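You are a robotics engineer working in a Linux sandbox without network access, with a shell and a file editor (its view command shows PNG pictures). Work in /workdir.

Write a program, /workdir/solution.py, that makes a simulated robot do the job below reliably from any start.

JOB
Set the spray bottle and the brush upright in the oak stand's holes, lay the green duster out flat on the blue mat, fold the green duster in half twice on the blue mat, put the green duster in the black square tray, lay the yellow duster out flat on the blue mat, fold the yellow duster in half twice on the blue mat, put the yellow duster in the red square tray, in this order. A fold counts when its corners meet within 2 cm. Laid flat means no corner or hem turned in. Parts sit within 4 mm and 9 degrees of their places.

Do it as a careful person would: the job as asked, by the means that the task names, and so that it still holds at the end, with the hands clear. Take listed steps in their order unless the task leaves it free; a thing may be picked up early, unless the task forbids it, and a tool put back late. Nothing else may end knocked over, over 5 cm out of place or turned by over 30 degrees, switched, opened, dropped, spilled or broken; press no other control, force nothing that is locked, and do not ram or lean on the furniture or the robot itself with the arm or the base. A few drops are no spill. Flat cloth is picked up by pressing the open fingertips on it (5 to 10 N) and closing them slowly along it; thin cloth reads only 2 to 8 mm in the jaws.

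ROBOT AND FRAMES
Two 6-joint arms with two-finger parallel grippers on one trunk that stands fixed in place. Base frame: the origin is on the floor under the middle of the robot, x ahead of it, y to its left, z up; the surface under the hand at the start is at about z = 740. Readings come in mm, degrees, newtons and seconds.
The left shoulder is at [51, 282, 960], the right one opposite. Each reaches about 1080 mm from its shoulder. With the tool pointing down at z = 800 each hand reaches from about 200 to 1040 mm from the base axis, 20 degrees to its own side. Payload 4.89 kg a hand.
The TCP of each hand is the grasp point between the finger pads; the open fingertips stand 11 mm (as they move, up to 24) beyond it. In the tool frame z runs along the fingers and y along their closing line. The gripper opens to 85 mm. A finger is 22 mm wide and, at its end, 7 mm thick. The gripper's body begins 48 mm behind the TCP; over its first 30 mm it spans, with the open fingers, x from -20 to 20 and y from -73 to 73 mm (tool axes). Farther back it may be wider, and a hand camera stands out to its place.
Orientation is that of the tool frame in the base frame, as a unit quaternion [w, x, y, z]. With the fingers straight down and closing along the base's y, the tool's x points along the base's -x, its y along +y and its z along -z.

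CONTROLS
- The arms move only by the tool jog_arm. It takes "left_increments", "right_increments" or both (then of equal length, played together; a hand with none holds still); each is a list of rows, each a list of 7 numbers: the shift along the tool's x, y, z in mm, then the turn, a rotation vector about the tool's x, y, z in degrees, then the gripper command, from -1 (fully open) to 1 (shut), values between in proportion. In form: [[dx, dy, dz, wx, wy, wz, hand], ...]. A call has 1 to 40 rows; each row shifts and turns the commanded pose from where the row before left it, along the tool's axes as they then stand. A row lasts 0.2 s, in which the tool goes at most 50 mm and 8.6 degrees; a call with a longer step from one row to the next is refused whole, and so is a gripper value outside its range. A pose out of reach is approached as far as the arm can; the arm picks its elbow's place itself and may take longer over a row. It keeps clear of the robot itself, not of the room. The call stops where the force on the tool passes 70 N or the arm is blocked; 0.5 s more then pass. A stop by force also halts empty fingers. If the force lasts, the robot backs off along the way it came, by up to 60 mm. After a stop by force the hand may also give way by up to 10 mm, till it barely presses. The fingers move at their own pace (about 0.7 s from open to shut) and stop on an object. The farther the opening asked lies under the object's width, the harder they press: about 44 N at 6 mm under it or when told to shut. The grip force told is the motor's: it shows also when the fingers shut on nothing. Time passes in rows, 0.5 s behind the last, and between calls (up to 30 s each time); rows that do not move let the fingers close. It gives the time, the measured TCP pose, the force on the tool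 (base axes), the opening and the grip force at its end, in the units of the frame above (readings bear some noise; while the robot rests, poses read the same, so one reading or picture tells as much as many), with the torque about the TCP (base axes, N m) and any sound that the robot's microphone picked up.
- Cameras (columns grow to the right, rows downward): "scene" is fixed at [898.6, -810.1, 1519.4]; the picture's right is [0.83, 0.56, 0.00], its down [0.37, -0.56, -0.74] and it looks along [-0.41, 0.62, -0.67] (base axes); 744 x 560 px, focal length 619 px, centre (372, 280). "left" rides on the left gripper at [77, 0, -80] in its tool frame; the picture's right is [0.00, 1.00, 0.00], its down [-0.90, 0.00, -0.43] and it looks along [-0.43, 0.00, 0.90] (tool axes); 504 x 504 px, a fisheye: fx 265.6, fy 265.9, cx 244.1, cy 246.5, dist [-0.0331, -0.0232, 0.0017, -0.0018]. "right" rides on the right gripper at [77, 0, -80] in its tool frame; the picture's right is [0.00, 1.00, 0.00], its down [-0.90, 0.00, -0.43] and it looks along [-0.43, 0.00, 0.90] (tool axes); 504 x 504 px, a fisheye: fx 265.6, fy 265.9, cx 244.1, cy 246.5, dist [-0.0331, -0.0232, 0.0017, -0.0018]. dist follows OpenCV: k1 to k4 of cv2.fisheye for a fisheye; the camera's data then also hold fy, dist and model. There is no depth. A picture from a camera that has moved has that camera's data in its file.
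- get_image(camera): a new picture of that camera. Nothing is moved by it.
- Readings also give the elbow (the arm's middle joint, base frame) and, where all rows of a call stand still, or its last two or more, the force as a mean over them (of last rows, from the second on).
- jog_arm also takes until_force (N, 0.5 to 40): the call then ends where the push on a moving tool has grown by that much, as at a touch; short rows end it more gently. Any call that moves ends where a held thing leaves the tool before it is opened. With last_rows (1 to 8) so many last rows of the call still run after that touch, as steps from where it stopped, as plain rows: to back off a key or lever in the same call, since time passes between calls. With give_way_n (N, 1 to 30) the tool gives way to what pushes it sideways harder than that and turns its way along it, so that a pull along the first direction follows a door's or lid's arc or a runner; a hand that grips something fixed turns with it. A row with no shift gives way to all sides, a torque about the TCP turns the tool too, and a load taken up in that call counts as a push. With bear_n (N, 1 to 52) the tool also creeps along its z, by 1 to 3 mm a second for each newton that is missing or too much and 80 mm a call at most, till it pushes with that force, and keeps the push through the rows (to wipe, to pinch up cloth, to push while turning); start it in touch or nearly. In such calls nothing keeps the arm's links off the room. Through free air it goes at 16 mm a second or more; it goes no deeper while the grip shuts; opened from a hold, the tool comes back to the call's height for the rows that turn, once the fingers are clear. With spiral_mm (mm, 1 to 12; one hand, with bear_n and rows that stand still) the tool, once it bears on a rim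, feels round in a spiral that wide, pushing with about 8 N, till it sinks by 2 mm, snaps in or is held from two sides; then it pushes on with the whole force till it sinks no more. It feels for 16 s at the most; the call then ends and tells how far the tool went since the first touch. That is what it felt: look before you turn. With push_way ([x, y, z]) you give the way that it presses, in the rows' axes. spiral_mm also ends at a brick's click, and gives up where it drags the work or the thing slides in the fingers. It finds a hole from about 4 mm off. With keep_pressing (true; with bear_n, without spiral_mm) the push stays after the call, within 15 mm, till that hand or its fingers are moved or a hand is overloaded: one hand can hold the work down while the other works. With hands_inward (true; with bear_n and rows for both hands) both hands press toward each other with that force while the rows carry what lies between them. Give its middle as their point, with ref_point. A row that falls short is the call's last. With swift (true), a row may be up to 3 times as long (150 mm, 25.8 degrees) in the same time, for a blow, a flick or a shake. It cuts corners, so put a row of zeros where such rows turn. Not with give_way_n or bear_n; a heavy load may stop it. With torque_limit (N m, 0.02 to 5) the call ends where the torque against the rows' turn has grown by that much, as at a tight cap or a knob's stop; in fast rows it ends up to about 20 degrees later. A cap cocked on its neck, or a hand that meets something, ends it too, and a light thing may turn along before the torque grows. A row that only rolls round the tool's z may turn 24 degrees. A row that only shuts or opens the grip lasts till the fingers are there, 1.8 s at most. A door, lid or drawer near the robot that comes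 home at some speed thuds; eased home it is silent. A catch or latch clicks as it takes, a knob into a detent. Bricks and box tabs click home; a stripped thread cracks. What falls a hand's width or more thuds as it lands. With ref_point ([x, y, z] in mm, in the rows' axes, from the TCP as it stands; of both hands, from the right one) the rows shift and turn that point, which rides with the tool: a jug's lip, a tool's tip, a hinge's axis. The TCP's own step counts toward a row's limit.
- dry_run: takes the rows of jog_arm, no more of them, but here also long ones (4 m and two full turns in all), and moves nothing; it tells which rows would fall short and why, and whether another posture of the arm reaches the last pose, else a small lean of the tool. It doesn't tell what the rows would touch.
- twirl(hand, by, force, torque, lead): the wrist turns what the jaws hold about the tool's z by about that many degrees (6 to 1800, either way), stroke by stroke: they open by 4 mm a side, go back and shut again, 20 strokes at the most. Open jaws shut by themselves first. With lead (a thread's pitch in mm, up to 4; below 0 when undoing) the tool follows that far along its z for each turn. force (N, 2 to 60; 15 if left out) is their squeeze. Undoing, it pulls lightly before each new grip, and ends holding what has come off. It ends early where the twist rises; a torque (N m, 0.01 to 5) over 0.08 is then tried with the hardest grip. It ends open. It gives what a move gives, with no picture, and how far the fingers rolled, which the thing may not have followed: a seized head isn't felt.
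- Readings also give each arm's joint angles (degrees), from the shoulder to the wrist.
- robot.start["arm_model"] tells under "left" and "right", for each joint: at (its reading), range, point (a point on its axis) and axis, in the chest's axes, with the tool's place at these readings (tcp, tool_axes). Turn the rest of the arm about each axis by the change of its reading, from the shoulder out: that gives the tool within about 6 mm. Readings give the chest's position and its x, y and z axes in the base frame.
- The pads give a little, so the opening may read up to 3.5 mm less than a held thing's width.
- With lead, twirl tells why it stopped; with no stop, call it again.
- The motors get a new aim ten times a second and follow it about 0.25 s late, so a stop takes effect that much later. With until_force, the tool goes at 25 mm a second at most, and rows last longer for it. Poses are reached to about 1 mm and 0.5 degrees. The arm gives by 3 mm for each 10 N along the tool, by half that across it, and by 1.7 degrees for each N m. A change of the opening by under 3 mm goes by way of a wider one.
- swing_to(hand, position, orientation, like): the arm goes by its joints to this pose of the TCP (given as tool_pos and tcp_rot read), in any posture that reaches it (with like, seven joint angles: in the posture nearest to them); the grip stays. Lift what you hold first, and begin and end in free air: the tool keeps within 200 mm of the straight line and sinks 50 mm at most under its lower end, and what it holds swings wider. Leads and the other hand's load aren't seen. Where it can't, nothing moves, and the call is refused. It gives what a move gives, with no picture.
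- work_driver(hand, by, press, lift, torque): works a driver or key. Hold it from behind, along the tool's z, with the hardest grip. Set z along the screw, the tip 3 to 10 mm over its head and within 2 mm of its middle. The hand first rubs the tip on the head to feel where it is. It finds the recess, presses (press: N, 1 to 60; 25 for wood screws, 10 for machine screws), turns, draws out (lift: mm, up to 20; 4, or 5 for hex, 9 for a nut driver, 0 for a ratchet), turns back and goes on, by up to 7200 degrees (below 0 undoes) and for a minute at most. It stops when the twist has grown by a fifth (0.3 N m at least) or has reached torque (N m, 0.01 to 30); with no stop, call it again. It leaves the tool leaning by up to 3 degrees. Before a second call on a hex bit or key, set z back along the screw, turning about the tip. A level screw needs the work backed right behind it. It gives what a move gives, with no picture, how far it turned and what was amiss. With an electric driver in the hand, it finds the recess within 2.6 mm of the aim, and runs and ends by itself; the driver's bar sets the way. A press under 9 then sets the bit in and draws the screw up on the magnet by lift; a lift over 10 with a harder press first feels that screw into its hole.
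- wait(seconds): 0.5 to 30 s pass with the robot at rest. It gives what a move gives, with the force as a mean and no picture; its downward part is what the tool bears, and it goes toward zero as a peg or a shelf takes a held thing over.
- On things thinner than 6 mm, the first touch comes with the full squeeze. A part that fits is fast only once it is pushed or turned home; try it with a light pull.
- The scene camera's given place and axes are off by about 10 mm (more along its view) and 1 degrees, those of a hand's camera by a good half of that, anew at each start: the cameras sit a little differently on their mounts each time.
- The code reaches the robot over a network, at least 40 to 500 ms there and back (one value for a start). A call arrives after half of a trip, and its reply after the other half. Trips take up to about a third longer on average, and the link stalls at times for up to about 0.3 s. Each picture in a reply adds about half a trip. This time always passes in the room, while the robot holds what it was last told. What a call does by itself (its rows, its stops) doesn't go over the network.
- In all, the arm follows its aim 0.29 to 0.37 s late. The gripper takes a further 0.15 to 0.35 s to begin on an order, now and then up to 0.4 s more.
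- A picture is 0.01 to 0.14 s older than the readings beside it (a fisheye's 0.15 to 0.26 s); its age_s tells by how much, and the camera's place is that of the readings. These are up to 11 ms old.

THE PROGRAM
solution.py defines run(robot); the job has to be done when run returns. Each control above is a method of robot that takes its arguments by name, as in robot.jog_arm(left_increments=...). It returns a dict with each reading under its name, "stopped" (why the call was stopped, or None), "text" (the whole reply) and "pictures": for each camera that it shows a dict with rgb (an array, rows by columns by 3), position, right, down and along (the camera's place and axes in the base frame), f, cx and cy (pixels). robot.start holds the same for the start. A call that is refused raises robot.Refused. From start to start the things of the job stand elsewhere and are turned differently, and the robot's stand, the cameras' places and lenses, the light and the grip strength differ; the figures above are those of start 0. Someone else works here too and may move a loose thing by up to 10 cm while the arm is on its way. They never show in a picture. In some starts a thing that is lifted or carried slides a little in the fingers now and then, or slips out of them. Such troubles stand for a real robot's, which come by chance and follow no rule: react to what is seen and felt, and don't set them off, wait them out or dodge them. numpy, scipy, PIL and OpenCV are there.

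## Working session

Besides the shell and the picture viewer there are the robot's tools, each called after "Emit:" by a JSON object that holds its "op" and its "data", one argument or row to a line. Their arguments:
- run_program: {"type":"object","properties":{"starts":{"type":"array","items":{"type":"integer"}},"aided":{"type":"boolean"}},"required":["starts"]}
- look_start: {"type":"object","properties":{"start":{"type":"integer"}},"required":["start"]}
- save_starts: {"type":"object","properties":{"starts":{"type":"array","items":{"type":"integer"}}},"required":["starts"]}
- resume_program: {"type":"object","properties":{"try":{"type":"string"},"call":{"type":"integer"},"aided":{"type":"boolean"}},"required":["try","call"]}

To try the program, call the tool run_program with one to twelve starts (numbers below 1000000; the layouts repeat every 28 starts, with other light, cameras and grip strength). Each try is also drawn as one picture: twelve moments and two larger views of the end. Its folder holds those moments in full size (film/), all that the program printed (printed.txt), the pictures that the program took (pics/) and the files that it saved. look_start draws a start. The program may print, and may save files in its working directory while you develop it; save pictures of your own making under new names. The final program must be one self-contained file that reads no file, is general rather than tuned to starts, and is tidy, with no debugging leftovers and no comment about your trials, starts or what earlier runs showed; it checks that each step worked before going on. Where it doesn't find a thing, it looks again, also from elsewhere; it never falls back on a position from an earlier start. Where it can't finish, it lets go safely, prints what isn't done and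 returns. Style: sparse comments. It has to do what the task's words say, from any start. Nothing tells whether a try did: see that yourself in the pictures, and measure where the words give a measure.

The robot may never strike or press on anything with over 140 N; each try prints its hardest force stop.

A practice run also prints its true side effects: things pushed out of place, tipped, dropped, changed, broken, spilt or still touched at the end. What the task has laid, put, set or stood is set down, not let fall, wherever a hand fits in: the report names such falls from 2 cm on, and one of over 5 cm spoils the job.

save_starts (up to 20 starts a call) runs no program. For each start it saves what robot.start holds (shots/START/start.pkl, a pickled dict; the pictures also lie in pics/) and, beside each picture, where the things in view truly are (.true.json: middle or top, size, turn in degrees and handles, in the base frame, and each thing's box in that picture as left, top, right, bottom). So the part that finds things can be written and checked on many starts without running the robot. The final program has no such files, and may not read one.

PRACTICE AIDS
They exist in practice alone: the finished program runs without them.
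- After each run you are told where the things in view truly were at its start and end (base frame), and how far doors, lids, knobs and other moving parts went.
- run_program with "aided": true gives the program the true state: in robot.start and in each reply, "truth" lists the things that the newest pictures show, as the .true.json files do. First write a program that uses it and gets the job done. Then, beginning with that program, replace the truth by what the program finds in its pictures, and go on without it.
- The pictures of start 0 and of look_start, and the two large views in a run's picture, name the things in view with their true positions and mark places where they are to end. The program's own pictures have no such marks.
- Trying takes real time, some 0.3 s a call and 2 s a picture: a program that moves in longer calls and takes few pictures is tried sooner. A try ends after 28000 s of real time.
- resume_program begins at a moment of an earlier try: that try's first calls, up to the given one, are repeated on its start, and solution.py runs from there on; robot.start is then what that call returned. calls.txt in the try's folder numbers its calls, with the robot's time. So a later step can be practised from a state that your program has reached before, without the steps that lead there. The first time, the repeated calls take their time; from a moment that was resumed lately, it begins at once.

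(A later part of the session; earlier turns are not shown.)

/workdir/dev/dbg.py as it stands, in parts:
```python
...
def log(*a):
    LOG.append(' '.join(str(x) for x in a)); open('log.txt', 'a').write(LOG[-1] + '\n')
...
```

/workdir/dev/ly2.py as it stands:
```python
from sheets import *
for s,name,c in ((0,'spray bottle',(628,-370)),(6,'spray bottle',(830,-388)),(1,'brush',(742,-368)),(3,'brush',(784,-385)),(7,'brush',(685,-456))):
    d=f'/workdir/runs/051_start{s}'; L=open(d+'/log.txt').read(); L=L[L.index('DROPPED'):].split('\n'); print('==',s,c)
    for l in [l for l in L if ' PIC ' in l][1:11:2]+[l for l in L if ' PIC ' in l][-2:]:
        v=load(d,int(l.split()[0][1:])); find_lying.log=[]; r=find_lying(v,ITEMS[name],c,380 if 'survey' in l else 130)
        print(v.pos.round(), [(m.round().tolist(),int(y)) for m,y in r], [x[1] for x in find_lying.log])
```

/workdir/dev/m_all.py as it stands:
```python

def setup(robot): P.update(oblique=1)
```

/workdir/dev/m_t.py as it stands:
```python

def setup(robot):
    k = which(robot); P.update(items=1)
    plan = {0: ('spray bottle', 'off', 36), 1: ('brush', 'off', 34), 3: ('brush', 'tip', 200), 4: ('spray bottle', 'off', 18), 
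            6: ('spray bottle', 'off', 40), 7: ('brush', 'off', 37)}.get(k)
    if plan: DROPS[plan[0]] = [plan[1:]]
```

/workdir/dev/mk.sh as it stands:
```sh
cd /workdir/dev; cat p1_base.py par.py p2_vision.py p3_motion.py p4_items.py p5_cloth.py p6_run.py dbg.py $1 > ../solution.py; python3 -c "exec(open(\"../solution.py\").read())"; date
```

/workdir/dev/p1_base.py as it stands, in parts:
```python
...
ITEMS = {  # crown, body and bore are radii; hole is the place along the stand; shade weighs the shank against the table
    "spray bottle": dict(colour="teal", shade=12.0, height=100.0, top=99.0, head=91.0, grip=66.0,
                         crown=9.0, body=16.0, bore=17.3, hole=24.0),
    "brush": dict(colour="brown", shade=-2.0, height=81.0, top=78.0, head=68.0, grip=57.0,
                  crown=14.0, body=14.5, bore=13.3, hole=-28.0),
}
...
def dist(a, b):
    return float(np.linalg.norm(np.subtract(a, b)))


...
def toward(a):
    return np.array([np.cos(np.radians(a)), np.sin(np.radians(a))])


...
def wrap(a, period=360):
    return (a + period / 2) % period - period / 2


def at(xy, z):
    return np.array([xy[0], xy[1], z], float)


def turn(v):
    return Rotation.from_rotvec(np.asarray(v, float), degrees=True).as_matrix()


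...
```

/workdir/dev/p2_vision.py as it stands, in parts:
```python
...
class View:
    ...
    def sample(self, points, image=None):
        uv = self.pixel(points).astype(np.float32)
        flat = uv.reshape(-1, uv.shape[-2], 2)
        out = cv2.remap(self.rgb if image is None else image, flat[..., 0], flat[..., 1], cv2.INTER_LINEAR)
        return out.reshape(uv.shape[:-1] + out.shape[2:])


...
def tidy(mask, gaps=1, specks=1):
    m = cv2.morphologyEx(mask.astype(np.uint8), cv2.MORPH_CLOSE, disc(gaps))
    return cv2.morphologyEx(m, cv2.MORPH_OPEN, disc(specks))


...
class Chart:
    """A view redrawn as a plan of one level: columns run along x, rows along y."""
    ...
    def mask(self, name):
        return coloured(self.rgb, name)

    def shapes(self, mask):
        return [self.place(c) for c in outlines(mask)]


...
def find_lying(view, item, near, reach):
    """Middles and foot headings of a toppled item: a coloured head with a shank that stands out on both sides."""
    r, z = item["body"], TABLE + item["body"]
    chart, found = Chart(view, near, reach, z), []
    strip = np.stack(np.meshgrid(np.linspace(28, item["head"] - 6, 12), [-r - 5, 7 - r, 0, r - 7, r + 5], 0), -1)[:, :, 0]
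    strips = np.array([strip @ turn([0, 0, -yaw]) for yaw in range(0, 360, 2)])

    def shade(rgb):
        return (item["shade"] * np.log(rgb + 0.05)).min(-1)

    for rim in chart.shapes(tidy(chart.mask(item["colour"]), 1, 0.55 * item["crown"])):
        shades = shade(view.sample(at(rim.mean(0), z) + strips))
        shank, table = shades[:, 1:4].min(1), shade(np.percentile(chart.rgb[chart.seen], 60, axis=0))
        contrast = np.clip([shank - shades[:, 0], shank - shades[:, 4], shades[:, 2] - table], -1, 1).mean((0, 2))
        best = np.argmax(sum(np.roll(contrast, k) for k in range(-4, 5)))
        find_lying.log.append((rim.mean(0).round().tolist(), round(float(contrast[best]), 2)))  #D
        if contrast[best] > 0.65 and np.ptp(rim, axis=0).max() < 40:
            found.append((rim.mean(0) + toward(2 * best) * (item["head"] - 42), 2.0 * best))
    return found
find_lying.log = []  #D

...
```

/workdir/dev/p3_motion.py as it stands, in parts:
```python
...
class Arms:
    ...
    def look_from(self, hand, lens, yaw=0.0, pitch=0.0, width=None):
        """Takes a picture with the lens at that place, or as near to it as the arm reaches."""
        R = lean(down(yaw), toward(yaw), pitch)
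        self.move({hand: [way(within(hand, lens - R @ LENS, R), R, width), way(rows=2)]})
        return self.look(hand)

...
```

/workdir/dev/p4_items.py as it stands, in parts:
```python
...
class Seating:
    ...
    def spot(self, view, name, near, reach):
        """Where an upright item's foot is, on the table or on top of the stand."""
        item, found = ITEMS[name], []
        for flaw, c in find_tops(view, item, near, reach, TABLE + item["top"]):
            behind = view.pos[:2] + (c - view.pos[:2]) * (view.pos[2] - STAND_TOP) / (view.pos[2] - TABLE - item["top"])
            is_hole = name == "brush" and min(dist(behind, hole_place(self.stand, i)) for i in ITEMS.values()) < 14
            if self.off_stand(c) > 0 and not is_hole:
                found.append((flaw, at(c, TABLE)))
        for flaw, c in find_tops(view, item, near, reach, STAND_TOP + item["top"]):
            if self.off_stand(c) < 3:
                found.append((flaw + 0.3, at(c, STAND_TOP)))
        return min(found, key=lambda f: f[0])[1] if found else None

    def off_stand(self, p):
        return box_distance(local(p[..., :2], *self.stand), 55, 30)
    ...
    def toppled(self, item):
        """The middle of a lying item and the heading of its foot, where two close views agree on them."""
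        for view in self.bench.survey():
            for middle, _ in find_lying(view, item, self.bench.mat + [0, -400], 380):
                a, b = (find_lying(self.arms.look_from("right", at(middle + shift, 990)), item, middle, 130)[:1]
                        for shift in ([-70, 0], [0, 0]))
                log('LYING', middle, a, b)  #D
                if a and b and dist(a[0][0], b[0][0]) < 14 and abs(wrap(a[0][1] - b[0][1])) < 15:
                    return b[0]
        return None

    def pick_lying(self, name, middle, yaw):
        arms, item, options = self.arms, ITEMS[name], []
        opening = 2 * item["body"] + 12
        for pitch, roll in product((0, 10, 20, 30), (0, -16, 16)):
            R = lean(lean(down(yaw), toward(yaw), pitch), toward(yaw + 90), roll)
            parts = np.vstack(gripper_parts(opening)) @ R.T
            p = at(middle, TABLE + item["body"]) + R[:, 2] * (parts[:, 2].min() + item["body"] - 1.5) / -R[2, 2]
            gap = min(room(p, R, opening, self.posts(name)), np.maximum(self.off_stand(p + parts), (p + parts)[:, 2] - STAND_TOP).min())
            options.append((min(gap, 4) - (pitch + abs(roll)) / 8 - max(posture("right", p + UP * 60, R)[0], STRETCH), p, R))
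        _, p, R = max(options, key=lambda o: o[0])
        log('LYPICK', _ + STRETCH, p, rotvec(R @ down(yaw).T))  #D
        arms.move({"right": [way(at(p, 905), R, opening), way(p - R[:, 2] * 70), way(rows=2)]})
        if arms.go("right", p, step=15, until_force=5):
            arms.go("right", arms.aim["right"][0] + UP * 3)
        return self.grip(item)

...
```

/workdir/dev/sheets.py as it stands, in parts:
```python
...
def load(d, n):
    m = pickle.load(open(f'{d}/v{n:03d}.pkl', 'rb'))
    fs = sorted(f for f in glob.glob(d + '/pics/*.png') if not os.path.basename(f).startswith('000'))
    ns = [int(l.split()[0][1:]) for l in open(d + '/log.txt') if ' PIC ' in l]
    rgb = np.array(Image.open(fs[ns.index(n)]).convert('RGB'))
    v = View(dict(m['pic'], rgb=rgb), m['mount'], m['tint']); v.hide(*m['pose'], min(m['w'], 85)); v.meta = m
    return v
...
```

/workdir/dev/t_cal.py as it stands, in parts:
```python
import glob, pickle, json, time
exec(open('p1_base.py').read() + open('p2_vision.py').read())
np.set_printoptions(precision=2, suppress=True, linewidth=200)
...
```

View /workdir/v/m.png

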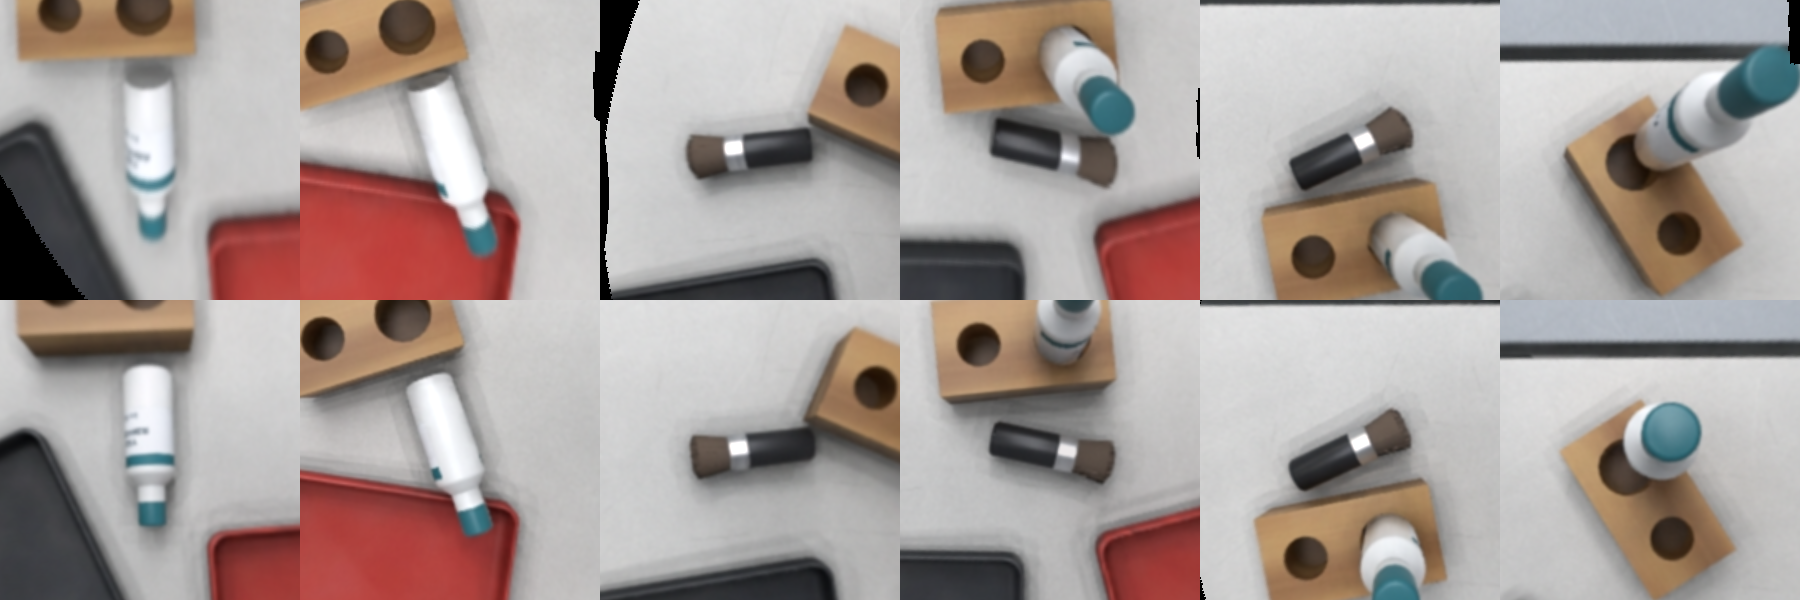

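```bash
cd /workdir/dev && cat > ly3.py <<'E'
from sheets import *
np.set_printoptions(precision=2,suppress=True,linewidth=200)
d='/workdir/runs/051_start0'; L=open(d+'/log.txt').read(); L=L[L.index('DROPPED'):].split('\n')
ls=[l for l in L if ' PIC ' in l]
for l in (ls[1],ls[-1]):
    v=load(d,int(l.split()[0][1:])); item=ITEMS['spray bottle']; r=16; z=756
    ch=Chart(v,(628,-370),130,z); print(v.pos, np.percentile(ch.rgb[ch.seen],[50,60,75,85],axis=0).min(1))
    rim=ch.shapes(tidy(ch.mask('teal'),1,5))[0]; print(rim.mean(0))
    strip=np.stack(np.meshgrid(np.linspace(14,85,12),[-24,-20,-12,-9,0,9,12,20,24],0),-1)[:,:,0]
    for yaw in (268,78):
        print(yaw); print(v.sample(at(rim.mean(0),z)+strip@turn([0,0,-yaw])).min(-1))
E
python3 ly3.py
```

```text
[ 630.7  -419.49  994.53] [0.77 0.85 0.89 0.92]
[ 629.17 -324.13]
268
[[0.89 0.88 0.85 0.85 0.83 0.83 0.83 0.83 0.83 0.82 0.8  0.82]
 [0.84 0.84 0.84 0.82 0.79 0.79 0.79 0.81 0.81 0.78 0.77 0.78]
 [0.7  0.68 0.88 0.22 0.98 0.75 0.69 1.04 0.96 1.02 1.   1.  ]
 [0.73 0.71 0.97 0.23 1.06 0.92 0.64 1.08 1.01 1.08 1.07 1.07]
 [1.04 0.82 1.02 0.28 1.1  1.1  0.99 1.12 1.13 1.14 1.15 1.15]
 [0.65 0.62 0.93 0.22 1.01 1.02 1.03 1.04 1.04 1.03 1.04 1.03]
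 [0.55 0.51 0.85 0.22 0.91 0.96 0.98 0.98 0.98 0.97 0.97 0.96]
 [0.77 0.76 0.74 0.69 0.69 0.68 0.67 0.68 0.68 0.66 0.66 0.68]
 [0.85 0.82 0.81 0.78 0.74 0.75 0.75 0.75 0.75 0.75 0.75 0.77]]
78
[[0.81 0.82 0.79 0.78 0.79 0.79 0.76 0.74 0.71 0.65 0.57 0.47]
 [0.84 0.84 0.83 0.81 0.82 0.81 0.79 0.78 0.78 0.77 0.74 0.72]
 [0.8  0.84 0.87 0.87 0.88 0.88 0.88 0.86 0.85 0.84 0.83 0.81]
 [0.79 0.83 0.86 0.88 0.88 0.88 0.87 0.88 0.86 0.86 0.86 0.85]
 [0.73 0.78 0.85 0.88 0.88 0.88 0.88 0.88 0.87 0.87 0.87 0.86]
 [0.8  0.84 0.87 0.87 0.87 0.87 0.87 0.86 0.86 0.87 0.87 0.88]
 [0.82 0.86 0.87 0.86 0.87 0.87 0.87 0.85 0.83 0.84 0.84 0.86]
 [0.86 0.87 0.86 0.83 0.8  0.77 0.72 0.67 0.66 0.66 0.69 0.76]
 [0.83 0.81 0.77 0.73 0.7  0.64 0.57 0.48 0.37 0.31 0.43 0.65]]
[ 634.9  -327.99  993.12] [0.76 0.85 0.92 0.97]
[ 629.   -327.48]
268
[[0.86 0.83 0.84 0.84 0.84 0.85 0.86 0.85 0.84 0.83 0.8  0.79]
 [0.82 0.83 0.83 0.8  0.82 0.83 0.83 0.83 0.82 0.81 0.79 0.76]
 [0.64 0.63 0.79 0.37 0.69 0.83 0.87 1.06 0.89 1.04 1.03 1.01]
 [0.69 0.65 0.82 0.46 0.66 0.96 0.94 1.09 0.88 1.09 1.09 1.08]
 [1.06 0.84 0.88 0.6  0.61 1.11 1.08 1.12 1.14 1.15 1.16 1.16]
 [0.66 0.63 0.82 0.46 0.66 1.06 1.07 1.08 1.07 1.07 1.09 1.08]
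 [0.47 0.48 0.77 0.34 0.68 0.99 1.   1.01 1.02 1.01 1.02 1.02]
 [0.78 0.76 0.72 0.73 0.74 0.74 0.73 0.73 0.73 0.73 0.71 0.72]
 [0.84 0.83 0.81 0.82 0.81 0.81 0.81 0.82 0.81 0.81 0.79 0.78]]
78
[[0.85 0.82 0.82 0.79 0.8  0.78 0.73 0.67 0.65 0.59 0.5  0.39]
 [0.86 0.83 0.83 0.8  0.79 0.79 0.79 0.77 0.77 0.76 0.71 0.67]
 [0.77 0.81 0.85 0.86 0.86 0.84 0.83 0.83 0.81 0.81 0.79 0.78]
 [0.72 0.79 0.85 0.86 0.87 0.86 0.85 0.85 0.86 0.82 0.82 0.8 ]
 [0.62 0.71 0.8  0.84 0.86 0.87 0.87 0.87 0.87 0.86 0.86 0.85]
 [0.73 0.78 0.83 0.85 0.85 0.87 0.87 0.86 0.86 0.86 0.86 0.86]
 [0.79 0.81 0.85 0.85 0.85 0.86 0.86 0.85 0.84 0.82 0.83 0.83]
 [0.85 0.87 0.86 0.83 0.81 0.78 0.77 0.75 0.75 0.71 0.68 0.68]
 [0.86 0.83 0.8  0.77 0.76 0.74 0.71 0.64 0.56 0.43 0.35 0.52]]
```

```bash
cd /workdir/dev && python3 - <<'E'
s=open('p2_vision.py').read()
old=s[s.index("        contrast = np.clip([shank"):s.index("find_lying.log = []")]
new='''        contrast = np.min([shank - shades[:, 0], shank - shades[:, 4], shades[:, 2] - table], 0).clip(-1, 1)
        contrast = np.sort(contrast)[:, 4:].mean(1)
        best = np.argmax(sum(np.roll(contrast, k) for k in range(-4, 5)))
        find_lying.log.append((rim.mean(0).round().tolist(), round(float(contrast[best]), 2)))  #D
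        if contrast[best] > 0.6 and np.ptp(rim, axis=0).max() < 40:
            found.append((-contrast[best], rim.mean(0) + toward(2 * best) * (item["head"] - 42), 2.0 * best))
    return [f[1:] for f in sorted(found, key=lambda f: f[0])]
'''
s=s.replace(old,new); open('p2_vision.py','w').write(s)
s=open('p1_base.py').read().replace('shade=12.0','shade=7.0'); open('p1_base.py','w').write(s)
E
python3 ly2.py
```

```text
== 0 (628, -370)
[ 631. -419.  995.] [([627.0, -373.0], 268)] [0.97]
[ 640. -439. 1103.] [([628.0, -374.0], 268)] [1.0]
[ 440. -518. 1083.] [([634.0, -276.0], 82)] [0.7]
[ 578. -472.  991.] [] [0.38]
[ 630. -420.  995.] [([627.0, -373.0], 268)] [0.95]
[ 564. -329.  996.] [([631.0, -377.0], 272)] [0.87]
[ 635. -328.  993.] [([627.0, -376.0], 268)] [0.95]
== 6 (830, -388)
[ 814. -422.  996.] [([831.0, -388.0], 252)] [1.0]
[ 686. -432. 1106.] [([837.0, -391.0], 252)] [1.0]
[ 483. -511. 1086.] [] []
[ 748. -469.  998.] [([837.0, -384.0], 252)] [1.0]
[ 815. -423.  997.] [([832.0, -389.0], 252)] [1.0]
[ 788. -344.  994.] [([833.0, -396.0], 252)] [1.0]
[ 857. -344.  997.] [([828.0, -396.0], 252)] [1.0]
== 1 (742, -368)
[ 832. -453.  987.] [([738.0, -368.0], 354), ([798.0, -389.0], 142)] [0.91, 0.61]
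[ 826. -383. 1096.] [([739.0, -366.0], 356), ([799.0, -389.0], 140)] [0.97, 0.77]
[ 631. -462. 1076.] [([741.0, -368.0], 352)] [1.0]
[ 673. -381.  981.] [([741.0, -367.0], 354)] [1.0]
[ 834. -451.  987.] [([738.0, -368.0], 354)] [0.9, 0.6]
[ 641. -361.  987.] [([741.0, -367.0], 356)] [1.0]
[ 710. -361.  986.] [([741.0, -366.0], 356), ([845.0, -396.0], 210)] [1.0, 0.9]
== 3 (784, -385)
[ 742. -400.  995.] [] [0.54, 0.3]
[ 739. -455.  996.] [] [0.43, 0.12]
[ 730. -523.  993.] [] [0.53]
[ 657. -389. 1137.] [([790.0, -384.0], 192)] [0.89, 0.16]
[ 813. -381.  995.] [([787.0, -384.0], 192)] [0.89]
[ 740. -380.  996.] [([789.0, -383.0], 192)] [0.76]
[ 813. -381.  995.] [([787.0, -384.0], 192)] [0.89]
== 7 (685, -456)
[ 670. -342.  978.] [([691.0, -455.0], 148)] [1.0, 0.3]
[ 784. -441. 1089.] [([688.0, -454.0], 152)] [1.0]
[ 705. -466.  974.] [([688.0, -455.0], 152)] [0.99]
[ 671. -342.  980.] [([690.0, -456.0], 150)] [0.99, 0.3]
[ 643. -472.  979.] [([689.0, -457.0], 154)] [0.62]
[ 643. -472.  979.] [([689.0, -457.0], 154)] [0.62]
[ 713. -472.  980.] [([688.0, -455.0], 152)] [0.98]
```

```bash
cd /workdir/dev && python3 - <<'E'
s=open('p4_items.py').read()
old=s[s.index("                a, b = (find_lying("):s.index("    def pick_lying")]
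new='''                seen = []
                for shift in ([0, 0], [-70, 0], [-20, 50], [-20, -50]):
                    view = self.arms.look_from("right", at(middle + shift, 990))
                    for p, yaw in find_lying(view, item, middle, 130)[:1]:
                        log('LYING', middle, p, yaw)  #D
                        if any(dist(p, q) < 14 and abs(wrap(yaw - other)) < 15 for q, other in seen):
                            return p, yaw
                        seen.append((p, yaw))
        return None

'''
s=s.replace(old,new); open('p4_items.py','w').write(s)
E
sh mk.sh m_t.py
```

```text
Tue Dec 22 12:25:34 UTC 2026
```

Emit:
{"op": "run_program", "data": {
  "starts": [0,1,3,4,6,7,69]
}}

```text
start 0: the program ran to its end; ended at 239 s after 172 calls; force stops 0; side effects: none; picture: runs/052_start0/film.png
truly, at the start (base frame, mm): oak stand middle [600.0, -470.0, 756.0], turned 178.0 degrees; spray bottle middle [474.0, -480.0, 790.0], turned -56.0 degrees; dusting brush middle [416.0, -438.0, 780.0], turned -108.0 degrees; green duster middle [512.0, 360.0, 751.0]; blue mat top [635.0, 45.0, 742.0], turned -90.0 degrees; duster tray black top [513.0, -275.0, 744.0], turned -26.0 degrees; yellow duster middle [791.0, 385.0, 753.0]; duster tray red top [757.0, -238.0, 744.0], turned -95.0 degrees; square tray middle [513.0, -275.0, 750.0], turned -26.0 degrees; spacer frame middle [620.0, -905.0, 754.0], turned -90.0 degrees
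truly, at the end (base frame, mm): oak stand middle [600.0, -470.0, 756.0], turned 178.0 degrees; spray bottle middle [623.0, -471.0, 798.0], turned -32.0 degrees; dusting brush middle [573.0, -470.0, 788.0], turned -111.0 degrees; green duster middle [512.0, 360.0, 751.0]; blue mat top [635.0, 45.0, 742.0], turned -90.0 degrees; duster tray black top [513.0, -275.0, 744.0], turned -26.0 degrees; yellow duster middle [791.0, 385.0, 753.0]; duster tray red top [757.0, -238.0, 744.0], turned -95.0 degrees; square tray middle [513.0, -275.0, 750.0], turned -26.0 degrees

start 1: the program ran to its end; ended at 272 s after 170 calls; force stops 0; side effects: none; picture: runs/052_start1/film.png
truly, at the start (base frame, mm): oak stand middle [843.0, -395.0, 756.0], turned -157.0 degrees; spray bottle middle [712.0, -357.0, 790.0], turned 68.0 degrees; dusting brush middle [867.0, -310.0, 780.0], turned -89.0 degrees; green duster middle [713.0, 480.0, 751.0]; blue mat top [835.0, 95.0, 742.0], turned -90.0 degrees; duster tray black top [724.0, -200.0, 744.0], turned -100.0 degrees; yellow duster middle [1002.0, 448.0, 753.0]; duster tray red top [944.0, -188.0, 744.0], turned -87.0 degrees; square tray middle [724.0, -200.0, 750.0], turned -100.0 degrees; square tray middle [944.0, -188.0, 750.0], turned -87.0 degrees
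truly, at the end (base frame, mm): oak stand middle [843.0, -395.0, 756.0], turned -156.0 degrees; spray bottle middle [865.0, -386.0, 798.0], turned 16.0 degrees; dusting brush middle [817.0, -407.0, 788.0], turned -24.0 degrees; green duster middle [713.0, 480.0, 751.0]; blue mat top [835.0, 95.0, 742.0], turned -90.0 degrees; duster tray black top [724.0, -199.0, 744.0], turned -100.0 degrees; yellow duster middle [1002.0, 448.0, 753.0]; duster tray red top [944.0, -188.0, 744.0], turned -87.0 degrees

start 3: the program ran to its end; ended at 241 s after 154 calls; force stops 0; side effects: none; picture: runs/052_start3/film.png
truly, at the start (base frame, mm): oak stand middle [765.0, -453.0, 756.0], turned 174.0 degrees; spray bottle middle [628.0, -413.0, 790.0], turned 136.0 degrees; dusting brush middle [762.0, -379.0, 780.0], turned -47.0 degrees; green duster middle [672.0, 395.0, 751.0]; blue mat top [785.0, 45.0, 742.0], turned -90.0 degrees; duster tray black top [679.0, -232.0, 744.0], turned -89.0 degrees; yellow duster middle [955.0, 356.0, 753.0]; duster tray red top [915.0, -266.0, 744.0], turned -104.0 degrees; square tray middle [679.0, -232.0, 750.0], turned -89.0 degrees; square tray middle [915.0, -266.0, 750.0], turned -104.0 degrees
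truly, at the end (base frame, mm): oak stand middle [765.0, -453.0, 756.0], turned 174.0 degrees; spray bottle middle [787.0, -456.0, 798.0], turned 112.0 degrees; dusting brush middle [737.0, -450.0, 788.0], turned -120.0 degrees; green duster middle [672.0, 395.0, 751.0]; blue mat top [785.0, 45.0, 742.0], turned -90.0 degrees; duster tray black top [679.0, -232.0, 744.0], turned -89.0 degrees; yellow duster middle [955.0, 356.0, 753.0]; duster tray red top [915.0, -266.0, 744.0], turned -104.0 degrees

start 4: the program ran to its end; ended at 216 s after 154 calls; force stops 0; side effects: none; picture: runs/052_start4/film.png
truly, at the start (base frame, mm): oak stand middle [584.0, -511.0, 756.0], turned 58.0 degrees; spray bottle middle [810.0, -506.0, 790.0], turned -33.0 degrees; dusting brush middle [495.0, -424.0, 780.0], turned -86.0 degrees; green duster middle [571.0, 325.0, 751.0]; blue mat top [685.0, -5.0, 742.0], turned -90.0 degrees; duster tray black top [591.0, -280.0, 744.0], turned -91.0 degrees; yellow duster middle [864.0, 349.0, 753.0]; duster tray red top [817.0, -304.0, 744.0], turned -105.0 degrees
truly, at the end (base frame, mm): oak stand middle [584.0, -511.0, 756.0], turned 58.0 degrees; spray bottle middle [571.0, -530.0, 798.0], turned -38.0 degrees; dusting brush middle [599.0, -486.0, 788.0], turned -33.0 degrees; green duster middle [571.0, 325.0, 751.0]; blue mat top [685.0, -5.0, 742.0], turned -90.0 degrees; duster tray black top [591.0, -280.0, 744.0], turned -91.0 degrees; yellow duster middle [864.0, 349.0, 753.0]; duster tray red top [817.0, -304.0, 744.0], turned -105.0 degrees; square tray middle [591.0, -280.0, 750.0], turned -91.0 degrees

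start 6: the program ran to its end; ended at 178 s after 133 calls; force stops 0; side effects: none; picture: runs/052_start6/film.png
truly, at the start (base frame, mm): oak stand middle [776.0, -469.0, 756.0], turned 163.0 degrees; spray bottle middle [504.0, -462.0, 790.0], turned 164.0 degrees; dusting brush middle [564.0, -474.0, 780.0], turned -70.0 degrees; green duster middle [582.0, 394.0, 751.0]; blue mat top [685.0, 45.0, 742.0], turned -90.0 degrees; duster tray black top [573.0, -279.0, 744.0], turned -89.0 degrees; yellow duster middle [832.0, 382.0, 753.0]; duster tray red top [779.0, -281.0, 744.0], turned -81.0 degrees; square tray middle [573.0, -279.0, 750.0], turned -89.0 degrees; square tray middle [779.0, -281.0, 750.0], turned -81.0 degrees
truly, at the end (base frame, mm): oak stand middle [776.0, -469.0, 756.0], turned 163.0 degrees; spray bottle middle [800.0, -475.0, 798.0], turned 166.0 degrees; dusting brush middle [750.0, -462.0, 788.0], turned -78.0 degrees; green duster middle [582.0, 394.0, 751.0]; blue mat top [685.0, 45.0, 742.0], turned -90.0 degrees; duster tray black top [573.0, -279.0, 744.0], turned -89.0 degrees; yellow duster middle [832.0, 382.0, 753.0]; duster tray red top [779.0, -281.0, 744.0], turned -81.0 degrees; square tray middle [573.0, -279.0, 750.0], turned -89.0 degrees

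start 7: the program ran to its end; ended at 175 s after 119 calls; force stops 0; side effects: none; picture: runs/052_start7/film.png
truly, at the start (base frame, mm): oak stand middle [687.0, -396.0, 756.0], turned 169.0 degrees; spray bottle middle [885.0, -476.0, 790.0], turned 158.0 degrees; dusting brush middle [790.0, -460.0, 780.0], turned -69.0 degrees; green duster middle [675.0, 397.0, 751.0]; blue mat top [785.0, 45.0, 742.0], turned -90.0 degrees; duster tray black top [692.0, -232.0, 744.0], turned -88.0 degrees; yellow duster middle [906.0, 411.0, 753.0]; duster tray red top [913.0, -264.0, 744.0], turned -79.0 degrees; square tray middle [692.0, -232.0, 750.0], turned -88.0 degrees; square tray middle [913.0, -264.0, 750.0], turned -79.0 degrees
truly, at the end (base frame, mm): oak stand middle [687.0, -396.0, 756.0], turned 169.0 degrees; spray bottle middle [710.0, -400.0, 798.0], turned 164.0 degrees; dusting brush middle [660.0, -390.0, 788.0], turned -74.0 degrees; green duster middle [675.0, 397.0, 751.0]; blue mat top [785.0, 45.0, 742.0], turned -90.0 degrees; duster tray black top [692.0, -232.0, 744.0], turned -88.0 degrees; yellow duster middle [906.0, 411.0, 753.0]; duster tray red top [913.0, -264.0, 744.0], turned -79.0 degrees

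start 69: the program ran to its end; ended at 137 s after 98 calls; force stops 0; side effects: none; picture: runs/052_start69/film.png
truly, at the start (base frame, mm): oak stand middle [979.0, -520.0, 756.0], turned 66.0 degrees; spray bottle middle [811.0, -515.0, 790.0], turned 94.0 degrees; dusting brush middle [734.0, -461.0, 780.0], turned -69.0 degrees; green duster middle [716.0, 314.0, 751.0]; blue mat top [835.0, -5.0, 742.0], turned -90.0 degrees; duster tray black top [726.0, -300.0, 744.0], turned -95.0 degrees; yellow duster middle [982.0, 350.0, 753.0]; duster tray red top [955.0, -321.0, 744.0], turned -77.0 degrees; square tray middle [726.0, -300.0, 750.0], turned -95.0 degrees; square tray middle [955.0, -321.0, 750.0], turned -77.0 degrees
truly, at the end (base frame, mm): oak stand middle [979.0, -520.0, 756.0], turned 66.0 degrees; spray bottle middle [968.0, -542.0, 798.0], turned 94.0 degrees; dusting brush middle [990.0, -496.0, 788.0], turned -10.0 degrees; green duster middle [716.0, 314.0, 751.0]; blue mat top [835.0, -5.0, 742.0], turned -90.0 degrees; duster tray black top [726.0, -300.0, 744.0], turned -95.0 degrees; yellow duster middle [982.0, 350.0, 753.0]; duster tray red top [955.0, -321.0, 744.0], turned -77.0 degrees
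```

```bash
cd /workdir/runs; for s in 0 1 3 4 6 7; do echo == $s; grep -E "DROPPED|LYING|LYPICK|BLOCKED|SIGHT|SOUND|SPOT" 052_start$s/log.txt | cut -c1-150 | tr '\n' ';'; echo; cat 052_start$s/printed.txt; done; grep -A14 LYPICK 052_start0/log.txt | cut -c1-200
```

```text
== 0
SPOT [ 473.8 -478.9  740. ];SPOT [ 473.8 -479.   740. ];DROPPED spray bottle off 36;SIGHT [];SIGHT [];LYING [ 627.1 -362.7] [ 627.2 -364.1] 268.0;LYING [ 627.1 -362.7] [ 630.7 -363.9] 272.0;LYPICK 4.0 [ 630.7 -363.9  762.7] [0. 0. 0.];SPOT [548.8 -49.1 740. ];SPOT [548.8 -49.  740. ];SIGHT [(np.float64(0.2), 2.2)];SPOT [ 415.4 -437.5  740. ];SPOT [ 414.9 -437.9  740. ];SIGHT [(np.float64(0.4), 2.4)];
== 1
SPOT [ 712.1 -356.7  740. ];SPOT [ 712.1 -357.3  740. ];SIGHT [(np.float64(0.4), 1.0)];SPOT [ 865.  -309.7  740. ];SPOT [ 866.1 -311.6  740. ];DROPPED brush off 34;SIGHT [];SIGHT [];LYING [ 756.1 -377.6] [ 755. -378.] 12.0;LYING [ 756.1 -377.6] [ 756.6 -378.1] 10.0;LYPICK 4.0 [ 756.6 -378.1  763.1] [0. 0. 0.];SPOT [746.6   1.8 740. ];SPOT [747.1   2.  740. ];SIGHT [(np.float64(0.4), 0.5)];
== 3
SPOT [ 629.  -412.1  740. ];SPOT [ 628.8 -412.1  740. ];SIGHT [(np.float64(0.2), 1.7)];SPOT [ 763.1 -378.9  740. ];SPOT [ 761.3 -379.6  740. ];DROPPED brush tip 200;SIGHT [];SPOT None;SIGHT [];LYING [ 794.2 -388.1] [ 792.3 -388. ] 180.0;LYING [ 794.2 -388.1] [ 794.5 -387.9] 180.0;LYPICK -1.653381045379092 [ 794.5 -383.1  771.2] [-16.   0.   0.];SPOT [695.1 -42.7 740. ];SPOT [694.9 -42.3 740. ];SIGHT [(np.float64(0.3), 2.5)];
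== 4
SPOT [ 809.  -505.9  740. ];SPOT [ 808.9 -505.7  740. ];DROPPED spray bottle off 18;SIGHT [];SPOT [ 586.1 -541.4  772. ];SPOT [ 610.3 -545.   740. ];SPOT [ 585.8 -540.7  772. ];SPOT [ 610.8 -545.4  740. ];SIGHT [(np.float64(1.5), 38.6)];SPOT [ 586.1 -541.4  772. ];SPOT [ 585.8 -541.1  772. ];SIGHT [(np.float64(0.3), 1.0)];SPOT [ 494.1 -422.8  740. ];SPOT [ 493.6 -423.4  740. ];SIGHT [(np.float64(0.4), 1.5)];
== 6
SPOT [ 503.7 -461.2  740. ];SPOT [ 503.9 -461.9  740. ];DROPPED spray bottle off 40;SIGHT [(np.float64(0.6), 44.3)];SPOT [ 814.4 -427.2  740. ];SPOT [ 814.2 -427.3  740. ];SIGHT [(np.float64(0.1), 2.2)];SPOT [ 563.8 -472.9  740. ];SPOT [ 562.5 -473.   740. ];SIGHT [(np.float64(0.5), 1.2)];
== 7
SPOT [ 884.6 -476.   740. ];SPOT [ 884.2 -476.4  740. ];SIGHT [(np.float64(0.1), 2.4)];SPOT [ 789.  -459.9  740. ];SPOT [ 788.7 -460.   740. ];DROPPED brush off 37;SIGHT [(np.float64(0.7), 47.5)];SPOT [ 650.5 -435.4  740. ];SPOT [ 649.9 -436.5  740. ];SIGHT [(np.float64(0.6), 3.2)];
LYPICK 4.0 [ 630.7 -363.9  762.7] [0. 0. 0.]
#76 t=107.1 pick_lying:902<stand_up:917<seat:942  | r [632.4, -364.2, 832.8] F[0.1, -0.3, 0.3] w44.2  
#77 t=110.6 pick_lying:903<stand_up:917<seat:942 {'until_force': 5} | r [632.0, -363.6, 762.1] F[-0.3, 0.2, -0.6] w44.2  
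#78 t=113.5 grip:754<pick_lying:905<stand_up:917<seat:942  | r [631.9, -363.6, 763.6] F[-1.0, 0.4, 2.7] w31.3  
#79 t=114.9 rise:562<stand_up:918<seat:942  | r [632.7, -364.9, 889.1] F[-0.1, -0.9, -0.5] w31.3  
#80 t=119.0 stand_up:919<seat:942  | r [546.0, -44.5, 810.6] F[0.2, 0.2, -0.4] w31.3  
#81 t=121.9 stand_up:920<seat:942 {'until_force': 4} | r [544.8, -44.6, 765.5] F[0.3, 0.0, -0.1] w31.3 stopped in row 9 (right hand): the force on the tool changed by as much as was asked; the  
#82 t=123.6 stand_up:921<seat:942  | r [544.8, -44.5, 765.5] F[-0.1, -0.3, 0.4] w39.9  
#83 t=126.1 stand_up:922<seat:942  | r [536.3, -34.4, 769.4] F[0.0, 1.0, -0.5] w39.9  
#84 t=129.6 grip:754<stand_up:923<seat:942  | r [536.2, -34.5, 769.4] F[0.5, 0.2, -0.9] w31.7  
#85 t=133.8 stand_up:924<seat:942  | r [555.7, -59.7, 824.6] F[0.1, 0.8, -0.4] w31.7  
#86 t=135.7 stand_up:925<seat:942 {'until_force': 4} | r [555.2, -59.1, 800.9] F[-0.1, -0.3, 2.8] w31.7 stopped in row 7 (right hand): the force on the tool changed by as much as was asked; the  
#87 t=137.7 let_go:758<stand_up:926<seat:942  | r [555.2, -59.1, 800.9] F[0.1, -0.5, 0.2] w46.5  
#88 t=139.0 rise:562<let_go:759<stand_up:926<seat:942  | r [553.4, -60.9, 903.6] F[-0.1, -0.6, 0.6] w46.5  
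#89 t=140.5 let_go:760<stand_up:926<seat:942  | r [553.2, -60.7, 903.6] F[0.6, 0.3, 0.6] w85.3  
```

View /workdir/runs/052_start0/film.png

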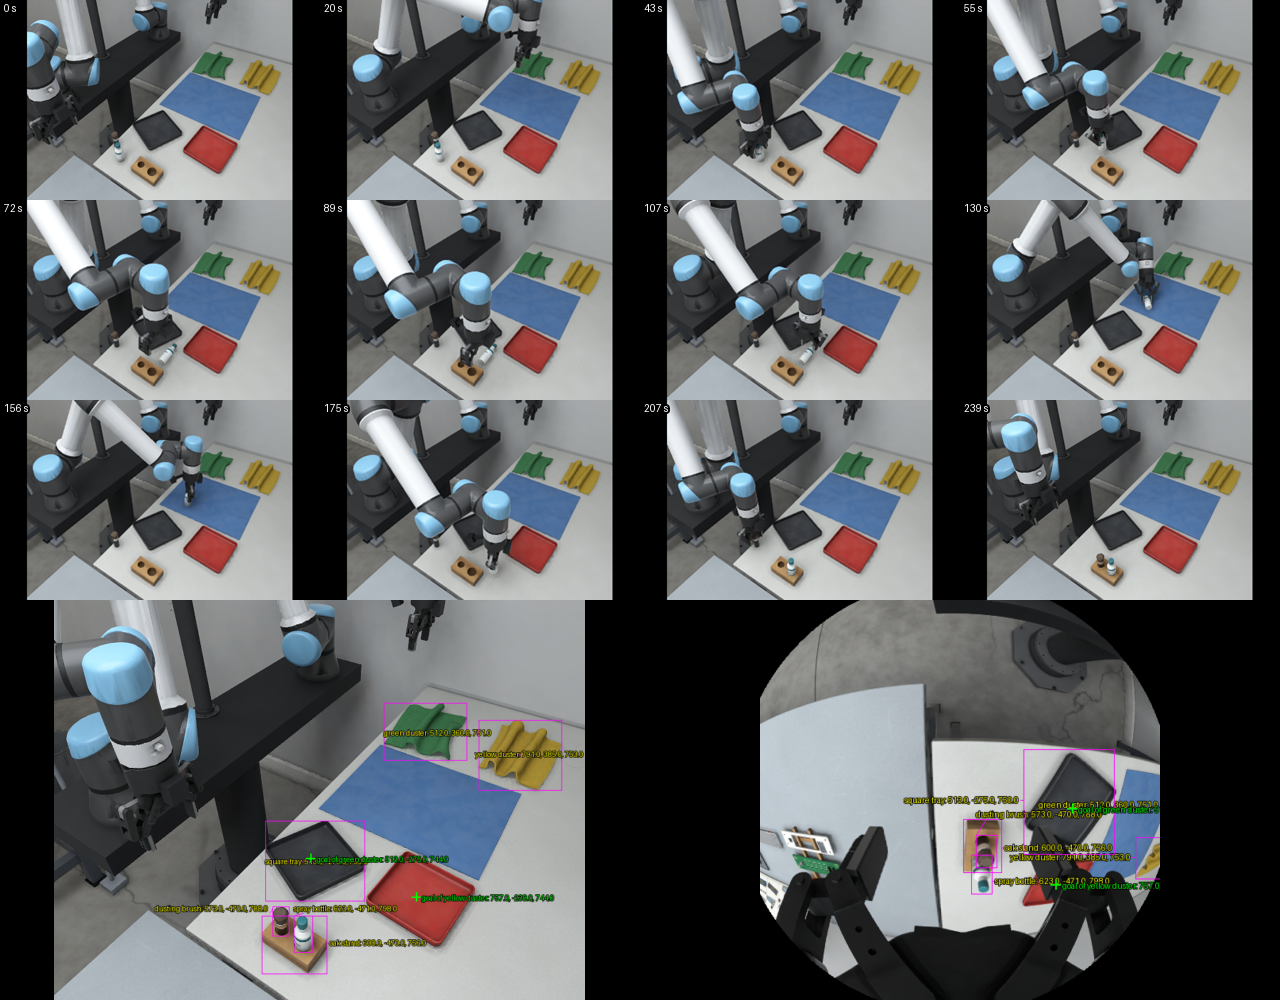

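```bash
cd /workdir/dev && python3 - <<'E'
s=open('p4_items.py').read()
s=s.replace("return min(found, key=lambda f: f[0])[1] if found else None\n\n    def off_stand","return min(found, key=lambda f: f[0] - (dist(f[1][:2], near[:2]) < 6))[1] if found else None\n\n    def off_stand")
open('p4_items.py','w').write(s)
E
grep -n "dist(f\[1\]" p4_items.py; sh mk.sh m_all.py; df -h /workdir | tail -1
```

```text
141:        return min(found, key=lambda f: f[0] - (dist(f[1][:2], near[:2]) < 6))[1] if found else None
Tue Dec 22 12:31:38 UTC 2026
/dev/vda        252G  2.4G   79G   3% /
```

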